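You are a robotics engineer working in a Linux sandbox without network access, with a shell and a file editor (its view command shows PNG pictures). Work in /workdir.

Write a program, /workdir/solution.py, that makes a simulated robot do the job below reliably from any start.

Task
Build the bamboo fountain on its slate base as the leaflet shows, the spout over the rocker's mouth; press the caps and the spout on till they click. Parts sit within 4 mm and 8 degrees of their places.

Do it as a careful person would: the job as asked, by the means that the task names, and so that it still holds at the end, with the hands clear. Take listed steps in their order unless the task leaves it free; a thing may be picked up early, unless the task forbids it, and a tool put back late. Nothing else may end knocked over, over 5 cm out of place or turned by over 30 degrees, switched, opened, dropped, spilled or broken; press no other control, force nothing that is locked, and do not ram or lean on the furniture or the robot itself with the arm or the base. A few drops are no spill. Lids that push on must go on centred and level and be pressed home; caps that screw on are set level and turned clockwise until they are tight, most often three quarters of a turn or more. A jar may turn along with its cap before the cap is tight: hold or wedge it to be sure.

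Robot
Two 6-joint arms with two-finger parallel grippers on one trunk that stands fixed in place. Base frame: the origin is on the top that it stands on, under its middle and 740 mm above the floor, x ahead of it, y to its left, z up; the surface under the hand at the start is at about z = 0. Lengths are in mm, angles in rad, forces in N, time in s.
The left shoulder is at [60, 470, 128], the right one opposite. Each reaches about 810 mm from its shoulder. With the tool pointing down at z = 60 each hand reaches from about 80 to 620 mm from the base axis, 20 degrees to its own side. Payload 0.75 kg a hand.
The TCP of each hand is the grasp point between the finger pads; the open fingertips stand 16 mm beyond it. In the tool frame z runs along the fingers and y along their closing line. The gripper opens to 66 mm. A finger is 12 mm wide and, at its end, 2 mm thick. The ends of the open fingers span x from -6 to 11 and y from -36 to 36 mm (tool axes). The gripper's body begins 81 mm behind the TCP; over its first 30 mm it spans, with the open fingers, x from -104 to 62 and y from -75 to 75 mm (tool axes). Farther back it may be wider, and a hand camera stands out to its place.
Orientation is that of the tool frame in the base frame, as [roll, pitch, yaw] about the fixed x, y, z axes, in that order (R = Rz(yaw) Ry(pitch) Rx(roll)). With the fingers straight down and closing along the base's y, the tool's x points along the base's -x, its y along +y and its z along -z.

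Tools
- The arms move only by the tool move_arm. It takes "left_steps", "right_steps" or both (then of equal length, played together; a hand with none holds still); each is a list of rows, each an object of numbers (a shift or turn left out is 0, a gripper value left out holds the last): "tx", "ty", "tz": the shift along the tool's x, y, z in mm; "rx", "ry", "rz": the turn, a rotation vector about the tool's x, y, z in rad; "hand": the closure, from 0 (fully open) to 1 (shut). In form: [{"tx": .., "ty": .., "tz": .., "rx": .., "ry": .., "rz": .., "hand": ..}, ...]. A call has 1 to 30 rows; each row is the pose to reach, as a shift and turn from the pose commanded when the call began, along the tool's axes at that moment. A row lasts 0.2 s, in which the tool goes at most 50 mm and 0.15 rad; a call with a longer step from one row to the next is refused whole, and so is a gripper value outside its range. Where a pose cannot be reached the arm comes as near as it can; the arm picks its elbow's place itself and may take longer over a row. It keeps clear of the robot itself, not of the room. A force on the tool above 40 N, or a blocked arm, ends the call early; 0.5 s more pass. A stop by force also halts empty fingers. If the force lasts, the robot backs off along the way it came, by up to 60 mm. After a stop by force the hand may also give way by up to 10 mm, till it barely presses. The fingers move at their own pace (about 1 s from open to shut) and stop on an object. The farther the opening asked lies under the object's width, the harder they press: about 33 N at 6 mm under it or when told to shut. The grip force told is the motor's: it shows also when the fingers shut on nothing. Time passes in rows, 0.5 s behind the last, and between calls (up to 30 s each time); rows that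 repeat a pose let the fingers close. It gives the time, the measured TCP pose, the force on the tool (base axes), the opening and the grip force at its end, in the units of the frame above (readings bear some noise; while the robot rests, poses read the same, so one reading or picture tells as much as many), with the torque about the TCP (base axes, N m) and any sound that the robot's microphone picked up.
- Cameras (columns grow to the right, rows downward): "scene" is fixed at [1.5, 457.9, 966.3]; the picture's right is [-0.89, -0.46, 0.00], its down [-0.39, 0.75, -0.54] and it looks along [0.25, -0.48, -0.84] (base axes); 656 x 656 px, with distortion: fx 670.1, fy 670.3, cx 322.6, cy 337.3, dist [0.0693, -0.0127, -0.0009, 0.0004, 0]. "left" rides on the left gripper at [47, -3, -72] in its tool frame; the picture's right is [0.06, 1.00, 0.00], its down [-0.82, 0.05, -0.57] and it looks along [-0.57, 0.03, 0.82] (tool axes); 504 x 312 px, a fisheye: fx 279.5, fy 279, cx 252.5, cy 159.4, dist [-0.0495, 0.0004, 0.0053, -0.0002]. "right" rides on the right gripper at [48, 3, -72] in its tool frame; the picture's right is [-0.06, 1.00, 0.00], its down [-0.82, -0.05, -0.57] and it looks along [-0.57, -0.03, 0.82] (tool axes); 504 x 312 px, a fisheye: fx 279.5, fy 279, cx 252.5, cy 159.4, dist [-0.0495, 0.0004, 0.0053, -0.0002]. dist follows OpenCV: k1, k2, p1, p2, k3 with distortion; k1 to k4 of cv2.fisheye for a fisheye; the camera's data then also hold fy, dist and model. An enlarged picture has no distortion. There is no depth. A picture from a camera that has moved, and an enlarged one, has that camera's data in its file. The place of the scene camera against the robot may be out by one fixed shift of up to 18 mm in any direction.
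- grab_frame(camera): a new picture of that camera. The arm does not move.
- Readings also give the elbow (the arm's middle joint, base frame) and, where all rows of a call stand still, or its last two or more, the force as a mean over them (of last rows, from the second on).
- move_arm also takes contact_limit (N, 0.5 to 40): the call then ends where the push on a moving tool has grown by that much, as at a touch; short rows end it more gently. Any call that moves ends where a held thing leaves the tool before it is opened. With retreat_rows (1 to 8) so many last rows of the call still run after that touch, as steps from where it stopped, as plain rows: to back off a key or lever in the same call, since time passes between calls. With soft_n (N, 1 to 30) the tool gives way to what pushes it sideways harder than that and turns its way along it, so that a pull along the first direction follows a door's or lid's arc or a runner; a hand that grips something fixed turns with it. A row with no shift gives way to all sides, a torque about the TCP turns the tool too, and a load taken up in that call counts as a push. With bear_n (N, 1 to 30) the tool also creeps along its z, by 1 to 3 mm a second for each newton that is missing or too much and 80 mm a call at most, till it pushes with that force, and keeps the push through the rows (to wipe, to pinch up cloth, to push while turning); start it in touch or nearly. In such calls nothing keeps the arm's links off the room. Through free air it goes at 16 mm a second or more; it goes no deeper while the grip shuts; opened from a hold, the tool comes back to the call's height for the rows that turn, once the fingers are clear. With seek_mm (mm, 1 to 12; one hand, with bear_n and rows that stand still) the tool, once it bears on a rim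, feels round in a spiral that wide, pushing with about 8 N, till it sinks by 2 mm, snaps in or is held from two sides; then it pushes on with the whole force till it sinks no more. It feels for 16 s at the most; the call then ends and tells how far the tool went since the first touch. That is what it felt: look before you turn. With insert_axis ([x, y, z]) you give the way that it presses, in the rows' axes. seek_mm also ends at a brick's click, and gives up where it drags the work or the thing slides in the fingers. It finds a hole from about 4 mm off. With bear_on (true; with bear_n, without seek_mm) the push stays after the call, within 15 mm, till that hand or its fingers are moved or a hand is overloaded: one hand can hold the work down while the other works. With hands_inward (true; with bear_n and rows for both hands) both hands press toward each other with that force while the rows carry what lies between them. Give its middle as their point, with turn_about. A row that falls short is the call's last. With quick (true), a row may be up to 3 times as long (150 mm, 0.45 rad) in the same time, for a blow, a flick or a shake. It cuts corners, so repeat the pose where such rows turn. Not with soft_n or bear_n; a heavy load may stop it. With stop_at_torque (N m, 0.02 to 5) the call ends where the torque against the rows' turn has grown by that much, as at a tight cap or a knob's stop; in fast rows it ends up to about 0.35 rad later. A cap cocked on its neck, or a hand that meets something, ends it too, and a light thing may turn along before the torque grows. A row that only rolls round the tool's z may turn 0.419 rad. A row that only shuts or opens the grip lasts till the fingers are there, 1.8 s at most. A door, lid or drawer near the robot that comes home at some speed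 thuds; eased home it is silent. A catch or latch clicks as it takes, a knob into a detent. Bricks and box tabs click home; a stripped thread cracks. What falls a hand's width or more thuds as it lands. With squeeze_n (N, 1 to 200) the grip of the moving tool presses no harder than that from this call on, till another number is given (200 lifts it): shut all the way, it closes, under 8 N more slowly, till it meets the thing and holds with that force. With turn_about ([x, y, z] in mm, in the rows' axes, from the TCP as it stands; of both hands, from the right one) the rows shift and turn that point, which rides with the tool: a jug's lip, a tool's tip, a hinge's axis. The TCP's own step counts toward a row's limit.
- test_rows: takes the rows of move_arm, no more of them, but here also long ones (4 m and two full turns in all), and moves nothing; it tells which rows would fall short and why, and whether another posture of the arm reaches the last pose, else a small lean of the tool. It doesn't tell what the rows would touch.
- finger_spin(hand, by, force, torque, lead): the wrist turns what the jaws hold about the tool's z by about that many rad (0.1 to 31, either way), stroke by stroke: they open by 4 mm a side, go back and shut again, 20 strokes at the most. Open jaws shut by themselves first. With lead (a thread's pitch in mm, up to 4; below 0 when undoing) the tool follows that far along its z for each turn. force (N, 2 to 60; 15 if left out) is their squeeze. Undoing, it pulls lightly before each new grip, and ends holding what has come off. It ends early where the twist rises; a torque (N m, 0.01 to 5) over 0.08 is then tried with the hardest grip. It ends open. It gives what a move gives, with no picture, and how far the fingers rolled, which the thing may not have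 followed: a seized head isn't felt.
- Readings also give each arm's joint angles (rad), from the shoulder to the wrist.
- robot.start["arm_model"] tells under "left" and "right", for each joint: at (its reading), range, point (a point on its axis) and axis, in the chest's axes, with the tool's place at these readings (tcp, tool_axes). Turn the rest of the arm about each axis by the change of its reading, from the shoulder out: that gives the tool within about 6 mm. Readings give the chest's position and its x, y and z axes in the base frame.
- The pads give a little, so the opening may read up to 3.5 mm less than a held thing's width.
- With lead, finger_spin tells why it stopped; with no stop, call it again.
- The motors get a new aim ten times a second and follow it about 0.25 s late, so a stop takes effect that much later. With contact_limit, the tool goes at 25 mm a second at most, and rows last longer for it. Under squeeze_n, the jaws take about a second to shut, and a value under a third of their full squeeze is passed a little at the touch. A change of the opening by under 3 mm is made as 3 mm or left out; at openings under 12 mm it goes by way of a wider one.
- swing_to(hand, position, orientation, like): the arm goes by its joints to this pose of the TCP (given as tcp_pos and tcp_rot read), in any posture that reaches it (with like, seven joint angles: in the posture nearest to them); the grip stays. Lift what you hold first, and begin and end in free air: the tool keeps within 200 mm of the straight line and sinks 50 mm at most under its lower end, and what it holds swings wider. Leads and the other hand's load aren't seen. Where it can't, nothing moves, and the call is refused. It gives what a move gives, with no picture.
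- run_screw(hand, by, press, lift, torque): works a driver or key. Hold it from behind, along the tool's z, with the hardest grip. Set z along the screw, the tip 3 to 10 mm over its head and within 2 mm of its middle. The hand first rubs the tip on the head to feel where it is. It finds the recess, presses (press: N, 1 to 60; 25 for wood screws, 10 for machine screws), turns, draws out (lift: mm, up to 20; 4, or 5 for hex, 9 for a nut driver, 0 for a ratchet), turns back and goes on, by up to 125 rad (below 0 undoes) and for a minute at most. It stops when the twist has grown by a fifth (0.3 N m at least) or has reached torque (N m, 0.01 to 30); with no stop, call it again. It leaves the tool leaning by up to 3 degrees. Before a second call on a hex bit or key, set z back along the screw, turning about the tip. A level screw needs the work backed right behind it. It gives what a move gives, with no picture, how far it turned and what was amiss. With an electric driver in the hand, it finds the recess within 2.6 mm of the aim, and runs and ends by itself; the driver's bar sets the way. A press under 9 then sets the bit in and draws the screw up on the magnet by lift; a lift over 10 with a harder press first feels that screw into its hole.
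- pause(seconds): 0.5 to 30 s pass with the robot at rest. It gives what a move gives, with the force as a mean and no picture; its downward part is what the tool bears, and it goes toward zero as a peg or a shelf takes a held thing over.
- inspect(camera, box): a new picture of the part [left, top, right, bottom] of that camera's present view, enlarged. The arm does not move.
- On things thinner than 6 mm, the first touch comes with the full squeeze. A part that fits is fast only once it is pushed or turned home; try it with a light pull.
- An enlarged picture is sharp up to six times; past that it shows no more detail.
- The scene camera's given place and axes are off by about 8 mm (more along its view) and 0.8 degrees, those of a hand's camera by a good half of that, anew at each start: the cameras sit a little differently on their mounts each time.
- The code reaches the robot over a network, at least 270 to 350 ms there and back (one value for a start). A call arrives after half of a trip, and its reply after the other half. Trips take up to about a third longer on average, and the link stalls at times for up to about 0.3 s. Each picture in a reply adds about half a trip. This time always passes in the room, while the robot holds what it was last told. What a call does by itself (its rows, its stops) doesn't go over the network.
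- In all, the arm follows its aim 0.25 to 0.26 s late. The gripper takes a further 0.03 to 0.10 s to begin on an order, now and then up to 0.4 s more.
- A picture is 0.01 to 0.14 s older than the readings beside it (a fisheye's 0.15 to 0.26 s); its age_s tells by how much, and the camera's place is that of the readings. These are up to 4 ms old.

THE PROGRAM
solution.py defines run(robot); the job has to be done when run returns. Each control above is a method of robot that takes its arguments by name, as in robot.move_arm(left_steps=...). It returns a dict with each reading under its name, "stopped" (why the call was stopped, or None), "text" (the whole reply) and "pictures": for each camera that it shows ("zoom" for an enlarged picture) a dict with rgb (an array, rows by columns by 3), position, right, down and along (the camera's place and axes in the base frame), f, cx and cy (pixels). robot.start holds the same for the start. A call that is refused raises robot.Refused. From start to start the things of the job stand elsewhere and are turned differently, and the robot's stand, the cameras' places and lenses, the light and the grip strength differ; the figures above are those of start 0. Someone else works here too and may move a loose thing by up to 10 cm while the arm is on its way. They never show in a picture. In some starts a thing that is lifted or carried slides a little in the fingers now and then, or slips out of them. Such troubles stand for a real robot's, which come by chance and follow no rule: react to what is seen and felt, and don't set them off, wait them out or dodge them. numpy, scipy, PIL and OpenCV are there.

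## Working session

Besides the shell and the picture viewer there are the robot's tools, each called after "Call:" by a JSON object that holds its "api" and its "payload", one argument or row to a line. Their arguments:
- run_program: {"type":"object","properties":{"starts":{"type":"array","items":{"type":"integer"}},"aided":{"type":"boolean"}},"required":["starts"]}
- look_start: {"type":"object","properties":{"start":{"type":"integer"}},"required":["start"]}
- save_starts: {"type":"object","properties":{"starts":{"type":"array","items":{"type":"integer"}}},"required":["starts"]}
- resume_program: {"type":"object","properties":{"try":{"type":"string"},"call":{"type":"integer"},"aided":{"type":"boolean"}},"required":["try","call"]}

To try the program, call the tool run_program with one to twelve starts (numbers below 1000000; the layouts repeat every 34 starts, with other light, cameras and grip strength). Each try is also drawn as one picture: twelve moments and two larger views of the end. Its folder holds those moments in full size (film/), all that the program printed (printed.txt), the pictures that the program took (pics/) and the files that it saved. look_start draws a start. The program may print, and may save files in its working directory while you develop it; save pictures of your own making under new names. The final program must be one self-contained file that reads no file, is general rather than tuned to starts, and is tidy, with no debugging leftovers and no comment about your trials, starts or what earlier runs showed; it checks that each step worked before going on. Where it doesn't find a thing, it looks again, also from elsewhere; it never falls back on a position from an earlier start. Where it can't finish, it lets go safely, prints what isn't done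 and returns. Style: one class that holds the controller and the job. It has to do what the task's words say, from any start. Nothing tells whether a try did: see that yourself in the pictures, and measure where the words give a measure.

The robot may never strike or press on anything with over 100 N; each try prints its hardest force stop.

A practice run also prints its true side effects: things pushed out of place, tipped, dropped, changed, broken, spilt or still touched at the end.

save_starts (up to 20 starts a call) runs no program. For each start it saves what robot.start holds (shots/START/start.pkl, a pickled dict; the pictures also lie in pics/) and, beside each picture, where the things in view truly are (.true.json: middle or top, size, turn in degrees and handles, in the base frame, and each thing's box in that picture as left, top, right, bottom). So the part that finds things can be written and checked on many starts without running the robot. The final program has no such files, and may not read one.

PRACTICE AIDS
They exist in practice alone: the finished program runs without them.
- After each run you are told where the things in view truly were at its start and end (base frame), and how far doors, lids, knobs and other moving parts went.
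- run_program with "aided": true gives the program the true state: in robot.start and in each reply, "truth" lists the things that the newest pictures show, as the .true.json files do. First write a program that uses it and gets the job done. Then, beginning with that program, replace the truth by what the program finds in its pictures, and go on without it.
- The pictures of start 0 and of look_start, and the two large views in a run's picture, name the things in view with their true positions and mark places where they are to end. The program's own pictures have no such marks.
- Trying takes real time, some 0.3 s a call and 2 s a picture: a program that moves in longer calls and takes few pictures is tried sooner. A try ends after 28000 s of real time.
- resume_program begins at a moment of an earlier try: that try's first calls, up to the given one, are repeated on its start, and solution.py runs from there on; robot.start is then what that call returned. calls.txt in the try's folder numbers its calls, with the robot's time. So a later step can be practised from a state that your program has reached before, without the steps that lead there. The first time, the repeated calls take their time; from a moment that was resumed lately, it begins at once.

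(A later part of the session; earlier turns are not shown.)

```bash
cd /workdir && cat src/a_kin.py src/b_solid.py
```

```text
import itertools
from types import SimpleNamespace as Bag

import cv2
import numpy as np
from scipy.spatial import ConvexHull

# ---------------------------------------------------------------- rigid motions

X, Y, Z = np.eye(3)


def unit(v):
    return np.asarray(v, float) / max(np.linalg.norm(v), 1e-12)


def rot(vector):
    """Rotation matrix of a rotation vector."""
    return cv2.Rodrigues(np.asarray(vector, float))[0]


def rotvec(R):
    """Rotation vector of a rotation matrix."""
    s = 0.5 * np.array([R[2, 1] - R[1, 2], R[0, 2] - R[2, 0], R[1, 0] - R[0, 1]])
    sine, cosine = np.linalg.norm(s), (R[0, 0] + R[1, 1] + R[2, 2] - 1) / 2
    if cosine < -0.99:
        return cv2.Rodrigues(np.ascontiguousarray(R[:3, :3]))[0].ravel()
    return s if sine < 1e-9 else s * np.arctan2(sine, cosine) / sine


def pose(p=(0, 0, 0), R=None):
    T = np.eye(4)
    T[:3, 3] = p
    if R is not None:
        T[:3, :3] = R
    return T


def inv(T):
    return pose(-T[:3, :3].T @ T[:3, 3], T[:3, :3].T)


def apply(T, points):
    return np.asarray(points, float) @ T[:3, :3].T + T[:3, 3]


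def twist(v):
    """Pose of a shift v[:3] and a turn v[3:]."""
    return pose(v[:3], rot(v[3:]))


def untwist(T):
    return np.concatenate([T[:3, 3], rotvec(T)])


def raised(T, height):
    return pose(height * Z) @ T


def nudged(T, v, about):
    """A pose after a shift v[:3] and a turn v[3:] about a point, in the outer frame."""
    return pose(about) @ twist(v) @ pose(-about) @ T


def spin(angle):
    return pose(R=rot(angle * Z))


def angle_between(a, b):
    return np.arccos(np.clip(unit(a) @ unit(b), -1, 1))


def camera_pose(picture):
    u, _, v = np.linalg.svd(np.array([picture["right"], picture["down"], picture["along"]]).T)
    return pose(picture["position"], u @ v)


# ---------------------------------------------------------------- the arms

UPPER_ARM, UPPER_BEND = np.hypot(60, 300), np.arctan2(60, 300)
FOREARM, HAND, SPAN = 300.0, 199.7, 66.0
PAD = np.array([3.5, 0, 9])
FLANGE = np.array([[0.0, 0, 1], [0, 1, 0], [-1, 0, 0]])
JOINT_LOW = np.array([-2.6, -1.1, 0.42, -2.0, 0.2, -2.95])
JOINT_HIGH = np.array([2.6, 1.16, 2.85, 2.0, 2.1, 2.95])
STICTION = np.array([5, 11, 9, 3, 3, 5]) * 1e-3  # rad by which a joint trails its command
SAG = np.array([0, 2.9, 2.0, 20, 13, 0]) * 1e-3  # rad per N m of the arm's weight
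GIVE = np.array([14, 3.3, 3.3, 30, 14, 50]) * 1e-3  # rad per N m of load


def chain(shoulder, q):
    """Poses of the upper arm, the forearm and the tool at the joint angles q, with the joints' axes and pivots."""
    waist = rot(q[0] * Z)
    upper = waist @ rot(q[1] * Y)
    elbow = shoulder + upper @ [60, 0, 300]
    lower = waist @ rot((q[1] + q[2] - np.pi / 2) * Y)
    fore = lower @ rot(q[3] * X)
    wrist = elbow + FOREARM * fore[:, 0]
    hand = fore @ rot(q[4] * Y) @ rot(q[5] * X)
    return Bag(upper=pose(shoulder, upper), lower=pose(elbow, lower), tool=pose(wrist + HAND * hand[:, 0], hand @ FLANGE),
               axes=np.array([Z, waist[:, 1], waist[:, 1], fore[:, 0], fore[:, 1], hand[:, 0]]),
               pivots=np.array([shoulder, shoulder, elbow, wrist, wrist, wrist]))


def forward(shoulder, q):
    return chain(shoulder, q).tool


def backward(shoulder, T):
    """Joint angles (elbow up, wrist bent forward) for one or many tool poses; NaN out of reach."""
    w = T[..., :3, 3] - HAND * T[..., :3, 2] - shoulder
    cosine = ((w ** 2).sum(-1) - UPPER_ARM ** 2 - FOREARM ** 2) / (2 * UPPER_ARM * FOREARM)
    bend = np.arccos(np.where(np.abs(cosine) < 1, cosine, np.nan))
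    inner = np.arctan2(FOREARM * np.sin(bend), UPPER_ARM + FOREARM * np.cos(bend))
    q0 = np.arctan2(w[..., 1], w[..., 0])
    q1 = np.arctan2(np.hypot(w[..., 0], w[..., 1]), w[..., 2]) - inner - UPPER_BEND
    q2 = bend + UPPER_BEND
    along = np.stack([np.cos(q0) * np.sin(q1 + q2), np.sin(q0) * np.sin(q1 + q2), np.cos(q1 + q2)], -1)
    across = np.stack([-np.sin(q0), np.cos(q0), 0 * q0], -1)
    M = np.stack([along, across, np.cross(along, across)], -2) @ T[..., :3, :3] @ FLANGE.T
    return np.stack([q0, q1, q2, np.arctan2(M[..., 1, 0], -M[..., 2, 0]),
                     np.arccos(np.clip(M[..., 0, 0], -1, 1)), np.arctan2(M[..., 0, 1], M[..., 0, 2])], -1)


def within_limits(q, slack=0.0):
    return ((q > JOINT_LOW - slack) & (q < JOINT_HIGH + slack)).all(-1)


def awkwardness(q):
    """Cost of a posture: it grows toward the joints' limits and is infinite beyond them."""
    room = np.minimum(q - JOINT_LOW, JOINT_HIGH - q)
    cost = (np.maximum(1 - room / 0.25, 0) ** 2).sum(-1) + 0.12 * q[..., 3] ** 2 + 0.02 * q[..., 5] ** 2
    return np.where(within_limits(q), cost, np.inf)


def torques(links, point, force):
    """Joint torques, in N m, of a force that acts at a point."""
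    return (links.axes * np.cross(point - links.pivots, force)).sum(1) * 1e-3


def weight_torques(q):
    links = chain(np.zeros(3), q)
    elbow, wrist = links.pivots[2:4]
    masses = ((0.8, 0.7 * elbow, 2), (0.75, 0.4 * elbow + 0.6 * wrist, 3), (0.85, apply(links.tool, [-8, 0, 70 - HAND]), 6))
    levers = links.axes[:, 1::-1] * [1, -1]
    return sum(9.81e-3 * mass * (levers * (point - links.pivots)[:, :2]).sum(1) * (np.arange(6) < joints)
               for mass, point, joints in masses)


# An arm's errors: joint offsets, joint flex, the stand's shift and tilt, the camera's shift and turn.
ARM_ERRORS = np.hstack([[0.045] * 6, [0.001, 0.004, 0.005, 0.015, 0.015, 0.001], [25, 25, 2], [0.005] * 2, [4, 4, 7], [0.01] * 3])
CAMERA_SEAT = np.array([48.0, 0, -72])
GAZE = 0.45  # rad from the fingers' line to the middle of what the hand camera sees past them


def stand(shoulder, errors):
    return pose(shoulder) @ twist(np.append(errors[12:17], 0))


def bending(q, errors):
    return errors[:6] + errors[6:12] * weight_torques(q)


def true_tool(shoulder, q, errors):
    return stand(shoulder, errors) @ forward(np.zeros(3), q + bending(q, errors))


def true_camera(tool, lens, errors):
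    return tool @ nudged(lens, errors[17:], CAMERA_SEAT)


def derivative(function, x, scales):
    """Rates at which a pose, in its own frame, changes with each of its parameters."""
    undo = inv(function(x))
    return np.array([untwist(undo @ function(x + h * e)) / h for h, e in zip(1e-3 * scales, np.eye(len(x)))]).T


def stride(a, b):
    """Length of a move between two postures, in mm of the tool's travel or its like in turning."""
    change = untwist(inv(forward(np.zeros(3), a)) @ forward(np.zeros(3), b))
    return max(np.linalg.norm(change[:3]), 300 * np.linalg.norm(change[3:]), 200 * np.abs(b - a).max())


def subdivided(path, step):
    postures = [path[0]]
    for a, b in zip(path, path[1:]):
        postures += list(np.linspace(a, b, int(stride(a, b) / step) + 2)[1:])
    return np.array(postures)


def paced(path, pace):
    """Postures along a path, one for each row, that ease in and out and lie at most pace apart."""
    postures = subdivided(path, 15)
    lengths = np.cumsum([0] + [stride(a, b) + 1e-6 for a, b in zip(postures, postures[1:])])
    for count in itertools.count(1):
        speeds = np.minimum(np.minimum(np.arange(count) + 1, np.arange(count, 0, -1)), 3) / 3
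        if speeds.sum() * pace >= lengths[-1]:
            stops = np.cumsum(speeds) / speeds.sum() * lengths[-1]
            return np.array([np.interp(stops, lengths, joint) for joint in postures.T]).T


# ---------------------------------------------------------------- shapes

def circle(radius, z=0.0, x=0.0, y=0.0, count=40):
    a = np.arange(count) * 2 * np.pi / count
    return np.stack([x + radius * np.cos(a), y + radius * np.sin(a), np.full(count, float(z))], 1)


def oblong(length, width, z, x=0.0, y=0.0):
    return np.array([[x + i * length / 2, y + j * width / 2, z] for i, j in ((1, 1), (-1, 1), (-1, -1), (1, -1))])


def lathe(*profile):
    """Corner points of a convex body of revolution, from its (radius, height) pairs."""
    return np.vstack([circle(r, z) for r, z in profile])


def block(xs, ys, zs):
    return np.array(list(itertools.product(xs, ys, zs)), float)


def cut(points, normal, through):
    """Corner points of what is left of a convex body behind a plane."""
    side = (points - through) @ unit(normal)
    faces = ConvexHull(points).simplices
    a, b = faces.ravel(), np.roll(faces, 1, 1).ravel()
    crossing = side[a] * side[b] < 0
    a, b = a[crossing], b[crossing]
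    share = (side[a] / (side[a] - side[b]))[:, None]
    return np.vstack([points[side <= 0], points[a] + share * (points[b] - points[a])])


def bounded(points, **fields):
    centre = (points.max(0) + points.min(0)) / 2
    return Bag(points=points, centre=centre, half=points.max(0) - centre,
               radius=np.linalg.norm(points - centre, axis=1).max(), **fields)


def shape(bodies, marks=(), colour=None, spacing=2.0):
    """A union of convex bodies, with sampled edges. A mark is a closed line on a face and its normal."""
    solids, edges = [], []
    for index, points in enumerate(bodies):
        hull = ConvexHull(points)
        normals = hull.equations[:, :3]
        for face, others in enumerate(hull.neighbors):
            for corner, other in enumerate(others):
                cosine = normals[face] @ normals[other]
                if other > face and cosine < 0.99999:
                    a, b = points[np.delete(hull.simplices[face], corner)]
                    edges.append((a, b, normals[face], normals[other], cosine < 0.4, index))
        solids.append(bounded(points[hull.vertices], planes=np.unique(hull.equations.round(4), axis=0),
                              faces=points[hull.simplices]))
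    for line, normal in marks:
        edges += [(a, b, normal, normal, True, -1) for a, b in zip(line, np.roll(line, -1, 0))]
    samples = []
    for a, b, n1, n2, sharp, index in edges:
        length = np.linalg.norm(b - a)
        count = max(1, round(length / spacing))
        samples += [(a + (b - a) * (k + 0.5) / count, (b - a) / max(length, 1e-9), n1, n2, sharp, index, length / count)
                    for k in range(count)]
    fields = dict(zip(("at", "along", "n1", "n2", "sharp", "owner", "length"), map(np.array, zip(*samples))))
    form = bounded(np.vstack([solid.points for solid in solids]), solids=solids, colour=colour, **fields)
    scatter = form.centre + form.half * np.random.default_rng(0).uniform(-1, 1, (2500, 3))
    inside = distance(form, scatter, 1.0) < -0.6
    form.filling, form.volume = scatter[inside][:300], inside.mean() * 8 * form.half.prod()
    return form


def distance(form, points, limit):
    """How far points in a shape's frame lie outside it at least, up to a limit."""
    gaps = np.full(len(points), float(limit))
    for solid in form.solids:
        near = np.flatnonzero((np.abs(points - solid.centre) < solid.half + limit).all(1))
        if len(near):
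            gaps[near] = np.minimum(gaps[near], (points[near] @ solid.planes[:, :3].T + solid.planes[:, 3]).max(1))
    return gaps


def skin(form, spacing):
    """Points spread over the surface of a shape, its corners first."""
    points = [form.points]
    for a, b, c in np.vstack([solid.faces for solid in form.solids]):
        count = int(1.5 * max(np.linalg.norm([a - b, b - c, c - a], axis=1)) / spacing) + 1
        i, j = np.triu_indices(count + 1)
        points.append((np.outer(i, a) + np.outer(j - i, b) + np.outer(count - j, c)) / count)
    points = np.vstack(points)
    points = points[distance(form, points, 1.0) > -0.5]
    return points[np.unique(np.floor(points / spacing), axis=0, return_index=True)[1]]


def clearance(points, margins, things, limit):
    """The least gap, up to a limit, between points with margins round them and things given as (shape, pose, margin)."""
    least, reach = limit, limit + np.max(margins)
    low, high = points.min(0), points.max(0)
    for form, T, margin in things:
        centre, half = apply(T, form.centre), np.abs(T[:3, :3]) @ form.half + reach + margin
        if (centre + half > low).all() and (centre - half < high).all():
            gaps = distance(form, (points - T[:3, 3]) @ T[:3, :3], reach + margin)
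            least = min(least, (gaps - margins).min() - margin)
    return least


def pierce(solid, eye, rays, grow=0.0):
    """Where each ray from the eye enters a solid, in ray lengths; infinite where it misses."""
    entry = np.full(len(rays), np.inf)
    to_centre = solid.centre - eye
    miss = to_centre @ to_centre - np.maximum(rays @ to_centre, 0) ** 2 / (rays ** 2).sum(1)
    near = np.flatnonzero(miss < (solid.radius + 2 * abs(grow)) ** 2)
    if len(near):
        slope = rays[near] @ solid.planes[:, :3].T + 1e-12
        t = (grow - solid.planes[:, :3] @ eye - solid.planes[:, 3]) / slope
        first, last = np.where(slope < 0, t, -np.inf).max(1), np.where(slope > 0, t, np.inf).min(1)
        entry[near] = np.where((first < last) & (first > 0), first, np.inf)
    return entry
```

```bash
cd /workdir && cat src/c_parts.py src/d_vision.py
```

```text
# ---------------------------------------------------------------- the robot's bodies

def loft(*sections):
    """Convex bodies between rectangles, each given as (x range, y range, z)."""
    rings = [block(xs, ys, [z]) for xs, ys, z in sections]
    return [np.vstack(pair) for pair in zip(rings, rings[1:])]


KNUCKLE = ((-21, 18), (3, 20), -24)
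FINGERTIP = shape(loft(((0, 8.5), (0, 1.6), 16), KNUCKLE), spacing=50)
FINGER_ROOT = shape(loft(KNUCKLE, ((-26, 28), (5, 26), -50), ((-26, 28), (-8, 28), -78)), spacing=50)
PALM = shape([block((-20, 26), (-76, 76), (-100, -76)), block((-45, 25), (-40, 40), (-145, -100)),
              block((-110, -45), (-24, 24), (-142, -95)), block((26, 63), (-14, 14), (-100, -74))], spacing=50)
WRIST = shape([block((-42, 25), (-35, 35), (-222, -145))], spacing=50)
UPPER_LINK = shape([block((-22, 22), (-22, 22), (0, 300)), block((-25, 25), (-48, 48), (-25, 70)),
                    block((-25, 85), (-48, 48), (250, 325))], spacing=50)
LOWER_LINK = shape([block((-22, 75), (-52, 52), (-22, 22)), block((75, 200), (-24, 24), (-24, 24)),
                    block((165, 300), (-34, 34), (-34, 34))], spacing=50)
PLINTH = shape([lathe((104, 0), (104, 14)), lathe((70, 0), (62, 80)), lathe((55, 80), (55, 150)),
                block((-205, -60), (-55, 55), (0, 45))], spacing=50)
MAST = shape([lathe((58, 0), (58, 50), (35, 110)), np.vstack([circle(32, 60), circle(32, 580, -170)]),
              block((-210, -70), (-75, 75), (580, 760))], spacing=50)
SLAB_OF_ROOM = shape([block((-2000, 2000), (-2000, 2000), (-500, 0))], spacing=4000)
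UPPER_BEADS = np.array([[0, 0, 130, 32], [0, 0, 180, 32], [0, 0, 230, 32], [10, 0, 285, 55], [60, 0, 300, 55]], float)
LOWER_BEADS = np.array([[x, 0, 0, 55 if x < 80 else 40] for x in range(40, 301, 26)], float)
FINGER_SKIN = np.vstack([skin(FINGERTIP, 4), skin(FINGER_ROOT, 11)])
PALM_SKIN = skin(PALM, 15)


def finger_poses(opening):
    right = pose(opening / 2 * Y)
    return right, np.diag([1, -1, 1, 1]) @ right


def hand_points(opening):
    """Points on the gripper in the tool frame, and the margin that each needs."""
    points = np.vstack([apply(T, FINGER_SKIN) for T in finger_poses(opening)] + [PALM_SKIN])
    return points, np.interp(points[:, 2], [-100, -24, 16], [7, 3, 1.5])


# ---------------------------------------------------------------- the fountain's parts

SLAB = 22.0
CANE_HOLES = [(40 + 26 * k, 62) for k in range(4)]
HOLDER_HOLES = [(u, v) for u in (-69, -23, 23, 69) for v in (-35, 35)]
CANE_FOOT = 6.0
MORTISES = [(5, 36), (5, -36)]
ROD, ROD_TOP = (-66, 56), 159
BOWL_RECESS, STONE_RECESS = (-78, 0), (102.4, 0)
ON_SIDE, UPSIDE_DOWN = rot(np.pi / 2 * Y), rot(np.pi * X)


def resting(form, R):
    """The pose of a shape turned by R, with its middle over the origin and its lowest point at height zero."""
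    return pose([*-(R @ form.centre)[:2], -(form.points @ R[2]).min()], R)


def kind(name, form, turns, grips=(), rests=(), tumbles=(), axis=Z):
    """A kind of thing. It looks the same after each of so many turns about its z (0: any turn).

    grips are (pad point, width, closing line or None for any line across the axis, cost);
    rests are the attitudes in which it may be put down, tumbles those in which it may also be found."""
    return Bag(name=name, form=form, turns=turns, grips=grips, axis=axis, skin=skin(form, max(6, form.radius / 10)),
               rests=[resting(form, R) for R in rests], tumbles=[resting(form, R) for R in tumbles])


def cane_kind(name, length):
    form = shape([lathe((4.2, 0), (5.9, 3), (5.9, length - 3), (4.2, length)), lathe((8.45, 39), (8.45, 41))], colour="bamboo")
    lying = rot((np.pi / 2 + (-0.07 if length < 80 else 2.5 / (length - 44))) * Y)
    return kind(name, form, 0, [((length - 14) * Z, 12, None, 0)], [lying], [np.eye(3)])


def post_kind():
    prong = cut(cut(lathe((14, 84), (14, 100), (12.4, 103)), -X, 3.6 * X), [-1, 0, 0.5], [3.6, 0, 97])
    tenon = np.vstack([oblong(14.2, 6.2, 0), oblong(18, 10, 3), oblong(18, 10, 16)])
    form = shape([tenon, lathe((14, 15), (14, 84)), prong, prong * [-1, 1, 1]], colour="bamboo")
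    rolled = [ON_SIDE @ rot(k * np.pi / 4 * Z) for k in (2, 0, 1, 3)]
    return kind("post", form, 2, [(72 * Z, 28, None, 0), (50 * Z, 28, None, 0.4)], rolled[:1], rolled[1:] + [np.eye(3)])


def rocker_kind():
    across = rot(np.pi / 2 * X).T
    tube = cut(lathe((15, -79), (15, 104)) @ ON_SIDE.T, [-1, 0, 1.355], [-63.6, 0, 0])
    form = shape([tube, lathe((2.8, -47), (2.8, 47)) @ across, lathe((5.7, -19.3), (5.7, 19.3)) @ across], colour="bamboo")
    grips = [(np.array([x, 0, 1]), 30, Y, cost) for x, cost in ((32, 0), (48, 0.4), (-30, 0.8))]
    return kind("rocker", form, 1, grips, [np.eye(3)], [UPSIDE_DOWN], X)


def spout_kind():
    nozzle = lathe((6.55, 0), (6.55, 55)) @ rot((np.pi / 2 + 0.3) * X).T + 28.4 * Z
    form = shape([lathe((14.8, 0), (14.8, 41), (11, 43.5)), nozzle], colour="bamboo")
    grips = [(26 * Z, 30, X, 0), (37 * Z, 30, None, 0.8), (8 * Z, 30, None, 1.0)]
    lying = [rot(0.19 * X) @ rot(side * np.pi / 2 * Y) for side in (-1, 1)]
    return kind("spout", form, 1, grips, [np.eye(3)] + lying, [UPSIDE_DOWN])


def round_kind(name, bodies, hole, colour, grips, tumbles):
    top = np.vstack(bodies)[:, 2].max()
    form = shape(bodies, [(circle(hole, top), Z)] if hole else (), colour)
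    return kind(name, form, 0, [(z * Z, width, None, cost) for z, width, cost in grips], [np.eye(3)], tumbles)


CANES = [cane_kind(name, length) for name, length in
         (("longest cane", 120), ("long cane", 102), ("medium cane", 84), ("short cane", 66))]
POST, ROCKER, SPOUT = post_kind(), rocker_kind(), spout_kind()
COLUMN = round_kind("column", [lathe((14.9, 0), (14.9, 100))], 8.7, "bamboo", [(86, 30, 0), (60, 30, 0.3)], [ON_SIDE])
COLLAR = round_kind("collar", [lathe((17.7, 0), (17.7, 12.7))], 7.7, "cord", [(10, 35, 0), (12, 35, 0.5)], [ON_SIDE])
CAP = round_kind("cap", [lathe((17.8, 0), (17.8, 18.3), (15, 21.2))], 0, "wood", [(12, 36, 0)], [ON_SIDE])
BOWL = round_kind("bowl", [lathe((17, 0), (18.4, 2), (18.4, 9)), lathe((18.4, 8.9), (27.9, 15.6), (27.9, 30))],
                  24.4, "glaze", [(23, 56, 0)], [UPSIDE_DOWN])
STONE = round_kind("stone", [lathe((17, 0), (19.7, 2), (19.5, 20), (17.8, 27), (15.2, 32), (8, 36))],
                   0, "stone", [(19, 39, 0)], [])
RAIL = kind("rail", shape([block((-54, 54), (-12, 12), (0, 12))],
                          [(circle(7.06, z, x), up) for x in (-39, -13, 13, 39) for z, up in ((12, Z), (0, -Z))], "wood"),
            2, [(np.array([x, 0, z]), 24, Y, abs(x) / 60 + (z - 10) / 4) for x in (0, -26, 26) for z in (10, 12)], [np.eye(3)], [rot(np.pi / 2 * X)], X)
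BASE = kind("slate base", shape(
    [block((-140, 140), (-80, 80), (0, SLAB)), lathe((5, SLAB - 1), (5, ROD_TOP - 3), (3.3, ROD_TOP)) + [*ROD, 0]],
    [(circle(6.3, SLAB, *hole), Z) for hole in CANE_HOLES] + [(oblong(18.9, 10.9, SLAB, *hole), Z) for hole in MORTISES]
    + [(circle(18.8, SLAB, *BOWL_RECESS), Z), (circle(20.8, SLAB, *STONE_RECESS), Z)], "slate", 2.5), 1, rests=[np.eye(3)])
HOLDER = kind("holder", shape([block((-95, 95), (-55, 55), (0, SLAB))], colour="wood", spacing=3), 2, rests=[np.eye(3)])
LEAFLET = kind("leaflet", shape([np.vstack([block((0, 193), (-210, 210), [0]), block([146], (-210, 210), [269])])],
                                colour="paper", spacing=8), 1, rests=[np.eye(3)])


def offset(kind, T, U):
    """Distance of the middles and angle between two poses of a kind of thing, its symmetry allowed for."""
    shift = np.linalg.norm(apply(T, kind.form.centre) - apply(U, kind.form.centre))
    if not kind.turns:
        return shift, angle_between(T[:3, 2], U[:3, 2])
    return shift, min(np.linalg.norm(rotvec(inv(T) @ U @ spin(2 * np.pi * k / kind.turns))) for k in range(kind.turns))


def alike(kind, T, U, shift, angle):
    return (np.array(offset(kind, T, U)) < [shift, angle]).all()


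def step(kind, place, height, entry, pitch=0.0, clicks=False):
    """A part's seat in the base's frame; it begins to engage so far above it."""
    return Bag(kind=kind, seat=pose([*place, height], rot(pitch * Y)), entry=entry, clicks=clicks, part=None)


def leaflet_steps():
    """The leaflet's steps in their order."""
    return [*(step(cane, hole, CANE_FOOT, SLAB - CANE_FOOT) for cane, hole in zip(CANES[::-1], CANE_HOLES[::-1])),
            step(RAIL, np.mean(CANE_HOLES, 0), CANE_FOOT + 41, 79),
            step(COLUMN, ROD, SLAB, ROD_TOP - SLAB),
            step(COLLAR, ROD, SLAB + 100, ROD_TOP - SLAB - 100),
            step(STONE, STONE_RECESS, SLAB - 6, 6),
            step(BOWL, BOWL_RECESS, SLAB - 6, 6),
            *(step(POST, mortise, SLAB - 15, 15) for mortise in MORTISES),
            step(ROCKER, np.mean(MORTISES, 0), 94, 19, pitch=0.25),
            *(step(CAP, mortise, 98, 12, clicks=True) for mortise in MORTISES),
            step(SPOUT, ROD, 134.7, ROD_TOP - 134.7, clicks=True)]


# ---------------------------------------------------------------- grips

STANDOFF = 70


def backed(tool, distance):
    return tool @ pose(-distance * Z)


def variants(kind, T):
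    """The poses in which a kind of thing looks as it does at T."""
    if not kind.turns and abs(T[2, 2]) < 0.9:
        T = T @ spin(np.arctan2(T[2, 1], T[2, 0]))
    count = kind.turns or 24
    return np.array([T @ spin(2 * np.pi * k / count) for k in range(count)])


def grasps(kind, T):
    """Ways to hold a thing that lies at T: the tool's pose in its frame, the width between the pads, and a cost."""
    found = []
    for point, width, fixed_line, cost in kind.grips:
        lines = [fixed_line] if fixed_line is not None else [Y] if not kind.turns else [X, Y]
        level_line = unit(np.cross(T[2, :3], kind.axis))
        if fixed_line is None and kind.turns and abs(T[2, 2]) < 0.7 and np.abs(level_line).max() < 0.995:
            lines.append(level_line)
        for line, sign, angle in itertools.product(lines, (1, -1), np.radians(range(-165, 181, 15))):
            along = -rot(angle * line) @ Z
            R = np.column_stack([np.cross(sign * line, along), sign * line, along])
            tool = pose(point - R @ PAD, R)
            gaps = [distance(kind.form, apply(backed(tool, back), hand_points(width + extra)[0]), 5).min() - room
                    for back, extra, room in ((0, 1, 0), (0, 9, 2), (15, 9, 2), (35, 9, 2))]
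            if min(gaps) > 0:
                found.append(Bag(tool=tool, width=width, cost=cost + 0.3 * min(angle ** 2, 2.5)))
    return found


# ---------------------------------------------------------------- fitting shapes to pictures

# Log red/green, log blue/green and log green against the table's: their means and deviations.
COLOURS = {"table": ((0, 0, -0.1), (0.04, 0.04, 0.4)),
           "bamboo": ((0.335, -0.43, -0.35), (0.06, 0.105, 0.55)),
           "glaze": ((-0.28, 0.185, -0.5), (0.135, 0.06, 0.5)),
           "stone": ((0.18, 0.09, 0.0), (0.04, 0.04, 0.3)),
           "paper": ((0.17, 0.08, 0.0), (0.04, 0.05, 0.3)),
           "cord": ((0.175, 0.13, -1.15), (0.032, 0.036, 0.3)),
           "wood": ((0.385, -0.055, -0.95), (0.08, 0.11, 0.5)),
           "slate": ((0.11, 0.185, -0.75), (0.04, 0.045, 0.42))}
TONES = np.float32([[0.3, 0.45, 0.25], [1.9, -1.9, 0], [0.8, 0.8, -1.6]])


def tints(rgb):
    logs = np.log(cv2.GaussianBlur(rgb.astype(np.float32), (0, 0), 0.8) + 6)
    return logs @ np.float32([[1, -1, 0], [0, -1, 1], [0, 1, 0]]).T


def colour_map(view, colour):
    """How much each pixel of a view looks like a colour, from 0 to 1."""
    if colour not in view.maps:
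        mean, deviation = np.float32(COLOURS[colour])
        misfit = (np.maximum(tints(view.rgb) - view.balance, np.float32([-0.4, -0.6, -1.5])) - mean) ** 2 @ deviation ** -2
        view.maps[colour] = 125 / (125 + misfit * misfit * misfit)
    return view.maps[colour]


def make_view(picture, camera, balance, robot):
    """An enlarged picture with its camera's pose and, in the camera's frame, the robot's bodies.

    Its tones are brightness and two colour channels in linear light; shadows on the table don't show in the latter."""
    light = cv2.GaussianBlur((picture["rgb"] / np.float32(255 * np.exp([balance[0], 0, balance[1]]))) ** 2, (0, 0), 0.8)
    return Bag(rgb=picture["rgb"], tones=light @ TONES.T, f=picture["f"], centre=np.array([picture["cx"], picture["cy"]]) - 0.35,
               size=np.array(picture["rgb"].shape[1::-1]), camera=camera, balance=balance, maps={},
               robot=[(form, inv(camera) @ T, margin) for form, T, margin in robot])


def project(view, points):
    """Pixels of points given in the camera's frame."""
    return points[..., :2] / np.maximum(points[..., 2:], 1.0) * view.f + view.centre


def hidden(points, eye, things):
    """Which points lie behind one of the things, each given as (shape, pose, margin)."""
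    behind = np.zeros(len(points), bool)
    for form, T, margin in things:
        rays, origin = (points - eye) @ T[:3, :3], apply(inv(T), eye)
        to_centre = form.centre - origin
        miss = to_centre @ to_centre - (rays @ to_centre) ** 2 / (rays ** 2).sum(1)
        if (miss < (form.radius + margin) ** 2).any():
            for solid in form.solids:
                behind |= pierce(solid, origin, rays, margin) < 1
    return behind


def outline(view, camera, form, T, things=()):
    """The edge samples of a shape that a view shows."""
    M = inv(camera) @ T
    eye = inv(M)[:3, 3]
    rays = form.at - eye
    f1, f2 = -(rays * form.n1).sum(1), -(rays * form.n2).sum(1)
    rim = (f1 > 0) != (f2 > 0)
    slant = np.minimum(f1, f2) / np.linalg.norm(rays, axis=1)
    keep = np.flatnonzero(rim | (form.sharp & (slant > 0.12)))
    local = apply(M, form.at[keep])
    pixels = project(view, local)
    keep = keep[(local[:, 2] > 15) & (pixels > 4).all(1) & (pixels < view.size - 5).all(1)]
    covered, backed = np.zeros((2, len(keep)), bool)
    for index, solid in enumerate(form.solids):
        entry = np.where(form.owner[keep] == index, np.inf, pierce(solid, eye, rays[keep], -0.03))
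        covered |= entry < 1
        backed |= np.isfinite(entry)
    whole = (~covered).sum()
    covered |= hidden(apply(T, form.at[keep]), camera[:3, 3], things) | hidden(apply(M, form.at[keep]), np.zeros(3), view.robot)
    keep, backed = keep[~covered], backed[~covered]
    at = form.at[keep]
    local = apply(M, at)
    pixels = project(view, local)
    tangent = (project(view, apply(M, at + 0.1 * form.along[keep])) - pixels) * 10
    scale = np.linalg.norm(tangent, axis=1) + 1e-9
    normal = tangent[:, ::-1] * [1, -1] / scale[:, None]
    outward = project(view, apply(M, at + 0.1 * (form.n1[keep] + form.n2[keep]))) - pixels
    normal[(normal * outward).sum(1) < 0] *= -1
    return Bag(at=at, pixels=pixels, normal=normal, outer=rim[keep] & ~backed, mark=form.owner[keep] < 0,
               span=scale * form.length[keep], zoom=view.f / np.maximum(local[:, 2], 1), index=keep,
               shown=len(keep) / max(whole, 1))


def lookup(image, pixels):
    pixels = pixels.astype(np.float32)
    return cv2.remap(image, pixels[..., 0], pixels[..., 1], cv2.INTER_LINEAR, borderMode=cv2.BORDER_REPLICATE)


def find_edges(view, line, reach, colour):
    """Adds to an outline the picture's edges across each sample: their offsets and strengths."""
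    step = max(0.5, reach / 40)
    offsets = np.arange(-reach - 2, reach + 2.01, step)
    across = line.pixels[:, None] + offsets[None, :, None] * line.normal[:, None]
    beside = line.normal[:, None, ::-1] * [1.2, -1.2]
    profile = sum(lookup(view.tones, across + k * beside) for k in (-1, 0, 1)) / 3
    slope = np.linalg.norm(profile[:, 2:] - profile[:, :-2], axis=2) / (2 * step)
    slope = cv2.GaussianBlur(slope, (5, 1), 0.5 / step)
    left, mid, right = slope[:, :-2], slope[:, 1:-1], slope[:, 2:]
    contrast = mid / (profile[:, 2:-2, 0] + 0.01) ** 0.8
    strength = np.where((mid > left) & (mid >= right) & (contrast > 0.03), contrast ** 2 / (contrast ** 2 + 0.08 ** 2), 0)
    if colour:
        likeness = colour_map(view, colour)
        shift = 2.5 * line.normal[:, None]
        inside, outside = (lookup(likeness, across[:, 2:-2] + k * shift) for k in (-1, 1))
        strength = strength * np.where(line.outer[:, None], (0.15 + 0.85 * inside) * (1 - 0.75 * outside), 0.7)
    place = offsets[2:-2] + step * 0.5 * (left - right) / np.minimum(left - 2 * mid + right, -1e-9)
    best = np.argsort(-strength, axis=1)[:, :4]
    line.strength = np.take_along_axis(strength, best, 1)
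    line.offset = np.where(line.strength > 0, np.take_along_axis(place, best, 1), 0)


def fit(pairs, poses, spread, reaches, start=None):
    """Fits parameters so that shapes' edges meet the edges in pictures.

    pairs lists (view, shape, things that may hide it); poses(x) gives a (camera pose, shape pose) for each;
    spread is the prior covariance of x about zero; reaches are the search widths in mm, round by round."""
    prior = np.linalg.inv(spread)
    x = np.zeros(len(prior)) if start is None else np.array(start, float)
    steps = 1e-3 * np.sqrt(np.diag(spread))

    def relative(values):
        return [inv(camera) @ T for camera, T in poses(values)]

    for reach in reaches:
        lines = [outline(view, camera, form, T, things) for (view, form, things), (camera, T) in zip(pairs, poses(x))]
        undo = [inv(M) for M in relative(x)]
        rates = np.array([[untwist(M @ U) / h for M, U in zip(relative(x + h * e), undo)]
                          for h, e in zip(steps, np.eye(len(x)))])
        for (view, form, _), line in zip(pairs, lines):
            line.match = line.seen = 0.0
            if len(line.at):
                line.reach = np.clip(reach * np.median(line.zoom), 3, 70)
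                find_edges(view, line, line.reach, form.colour)
        for width in (0.6, 0.45, 0.35, 0.27, 0.22):
            information, pull = prior.copy(), -prior @ x
            for k, ((view, _, _), line, M) in enumerate(zip(pairs, lines, relative(x))):
                if not len(line.at):
                    continue
                local = apply(M, line.at)
                depth = np.maximum(local[:, 2:], 10)
                gaps = line.offset - ((project(view, local) - line.pixels) * line.normal).sum(1)[:, None]
                blur = max(width * line.reach, 0.7)
                votes = line.strength * np.exp(-0.5 * (gaps / blur) ** 2)
                total = votes.sum(1)
                line.gap = (votes * gaps).sum(1) / (total + 1e-9)
                trust = total / (total + 0.25) * np.where(line.outer | line.mark, 1, 0.3)
                error = 0.3 ** 2 + (0.15 * line.zoom) ** 2 + (0.25 * blur) ** 2
                line.weight = trust * line.span / np.maximum(12, 8 * line.zoom) / error
                push = np.hstack([line.normal, -(line.normal * local[:, :2]).sum(1)[:, None] / depth]) * view.f / depth
                J = np.hstack([push, np.cross(local, push)]) @ rates[:, k].T
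                information += J.T @ (J * line.weight[:, None])
                pull += J.T @ (line.weight * line.gap)
                near = np.abs(gaps) < np.maximum(1.2, 0.6 * line.zoom)[:, None]
                counted = line.span * (line.outer | line.mark)
                line.seen = (counted / line.zoom).sum()
                line.match = counted @ np.minimum((line.strength * near).max(1) / 0.2, 1) / (counted.sum() + 1e-9)
            x += np.linalg.solve(information, pull)
    return Bag(x=x, spread=np.linalg.inv(information), lines=lines, poses=poses(x), strain=np.sqrt(x @ prior @ x))


def spread_of(*deviations):
    return np.diag(np.hstack(deviations).astype(float) ** 2)


def visible(view, camera, points, things):
    """Pixels of points, and which of them the view shows."""
    local = apply(inv(camera), points)
    pixels = project(view, local)
    shown = (local[:, 2] > 15) & (pixels > 2).all(1) & (pixels < view.size - 3).all(1)
    if shown.any():
        shown[shown] = ~(hidden(points[shown], camera[:3, 3], things) | hidden(local[shown], np.zeros(3), view.robot))
    return pixels, shown


def filled(view, camera, form, T, things):
    """The share of a shape that a view shows, and how much of that has the shape's colour."""
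    pixels, shown = visible(view, camera, apply(T, form.filling), things)
    return shown.mean(), lookup(colour_map(view, form.colour), pixels[shown][None]).mean() if shown.any() else 0.0


def on_level(view, pixel, height):
    """The point at a height that a pixel shows, or None."""
    ray = view.camera[:3, :3] @ np.append((pixel - view.centre) / view.f, 1)
    return view.camera[:3, 3] + ray * (height - view.camera[2, 3]) / ray[2] if ray[2] < -0.2 else None


def silhouettes(view, bodies):
    """A mask of bodies whose poses are given in the camera's frame."""
    mask = np.zeros(view.rgb.shape[:2], np.uint8)
    for form, T, _ in bodies:
        for solid in form.solids:
            local = apply(T, solid.points)
            if local[:, 2].min() > 10:
                cv2.fillConvexPoly(mask, cv2.convexHull(project(view, local).round().astype(np.int32)), 1)
    return cv2.dilate(mask, np.ones((5, 5), np.uint8))


def blobs(view, colour, things):
    """Patches of a colour on the table or a board that no known thing explains, with the picture's votes for that colour."""
    bodies = [(form, inv(view.camera) @ T, margin) for form, T, margin in things]
    boards = silhouettes(view, [body for body in bodies if body[0].colour in ("wood", "slate")])
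    votes = 1.6 * colour_map(view, colour) - 0.6
    votes[silhouettes(view, view.robot + [body for body in bodies if body[0].colour in (colour, "paper")]) > 0] = 0
    mask = cv2.morphologyEx((votes > 0).astype(np.uint8), cv2.MORPH_OPEN, np.ones((3, 3), np.uint8))
    _, labels, boxes, middles = cv2.connectedComponentsWithStats(cv2.dilate(mask, np.ones((3, 3), np.uint8)))
    ground = cv2.erode(((colour_map(view, "table") > 0.5) | (boards > 0)).astype(np.uint8), np.ones((5, 5), np.uint8))
    grounded = np.unique(labels[cv2.dilate(ground, np.ones((17, 17), np.uint8)) > 0])
    return [Bag(votes=votes, corner=boxes[k, :2], size=boxes[k, 2:4], area=boxes[k, 4], middle=middles[k]) for k in grounded if k]


def best_cover(view, blob, form, T):
    """Slides a shape's silhouette over a blob; gives the area explained in mm2, its share of the silhouette, and the pose."""
    middle = apply(T, form.centre)
    centre = apply(inv(view.camera), middle)
    corners = [project(view, apply(inv(view.camera) @ T, solid.points)) for solid in form.solids]
    low, high = np.vstack(corners).min(0), np.vstack(corners).max(0)
    if (high - low).max() > 3 * view.size.max():
        return 0, 0, T
    zoom = view.f / centre[2]
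    step = zoom * max(2.5, form.volume ** (1 / 3) / 15)
    low = low - 3 * step
    mask = np.zeros(((high - low)[::-1] / step).astype(int) + 4, np.float32)
    for points in corners:
        cv2.fillConvexPoly(mask, cv2.convexHull(((points - low) / step * 16).astype(np.int32)), 1, shift=4)
    rim = cv2.dilate(mask, np.ones((5, 5), np.uint8)) - mask
    border = np.maximum(np.array(mask.shape[::-1]) - blob.size // step, 0) + 5
    corner = blob.corner - border * step
    votes = cv2.warpAffine(blob.votes, np.float32([[step, 0, corner[0]], [0, step, corner[1]]]),
                           tuple(map(int, blob.size // step + 2 * border)), flags=cv2.WARP_INVERSE_MAP)
    scores = cv2.matchTemplate(np.dstack([votes, np.maximum(votes, 0)]), np.dstack([mask, -rim]), cv2.TM_CCORR)
    _, score, _, place = cv2.minMaxLoc(scores)
    spot = on_level(view, project(view, centre) + corner + step * np.array(place) - low, middle[2])
    if spot is None:
        return 0, 0, T
    return score * (step / zoom) ** 2, score / mask.sum(), pose(spot - middle) @ T
```

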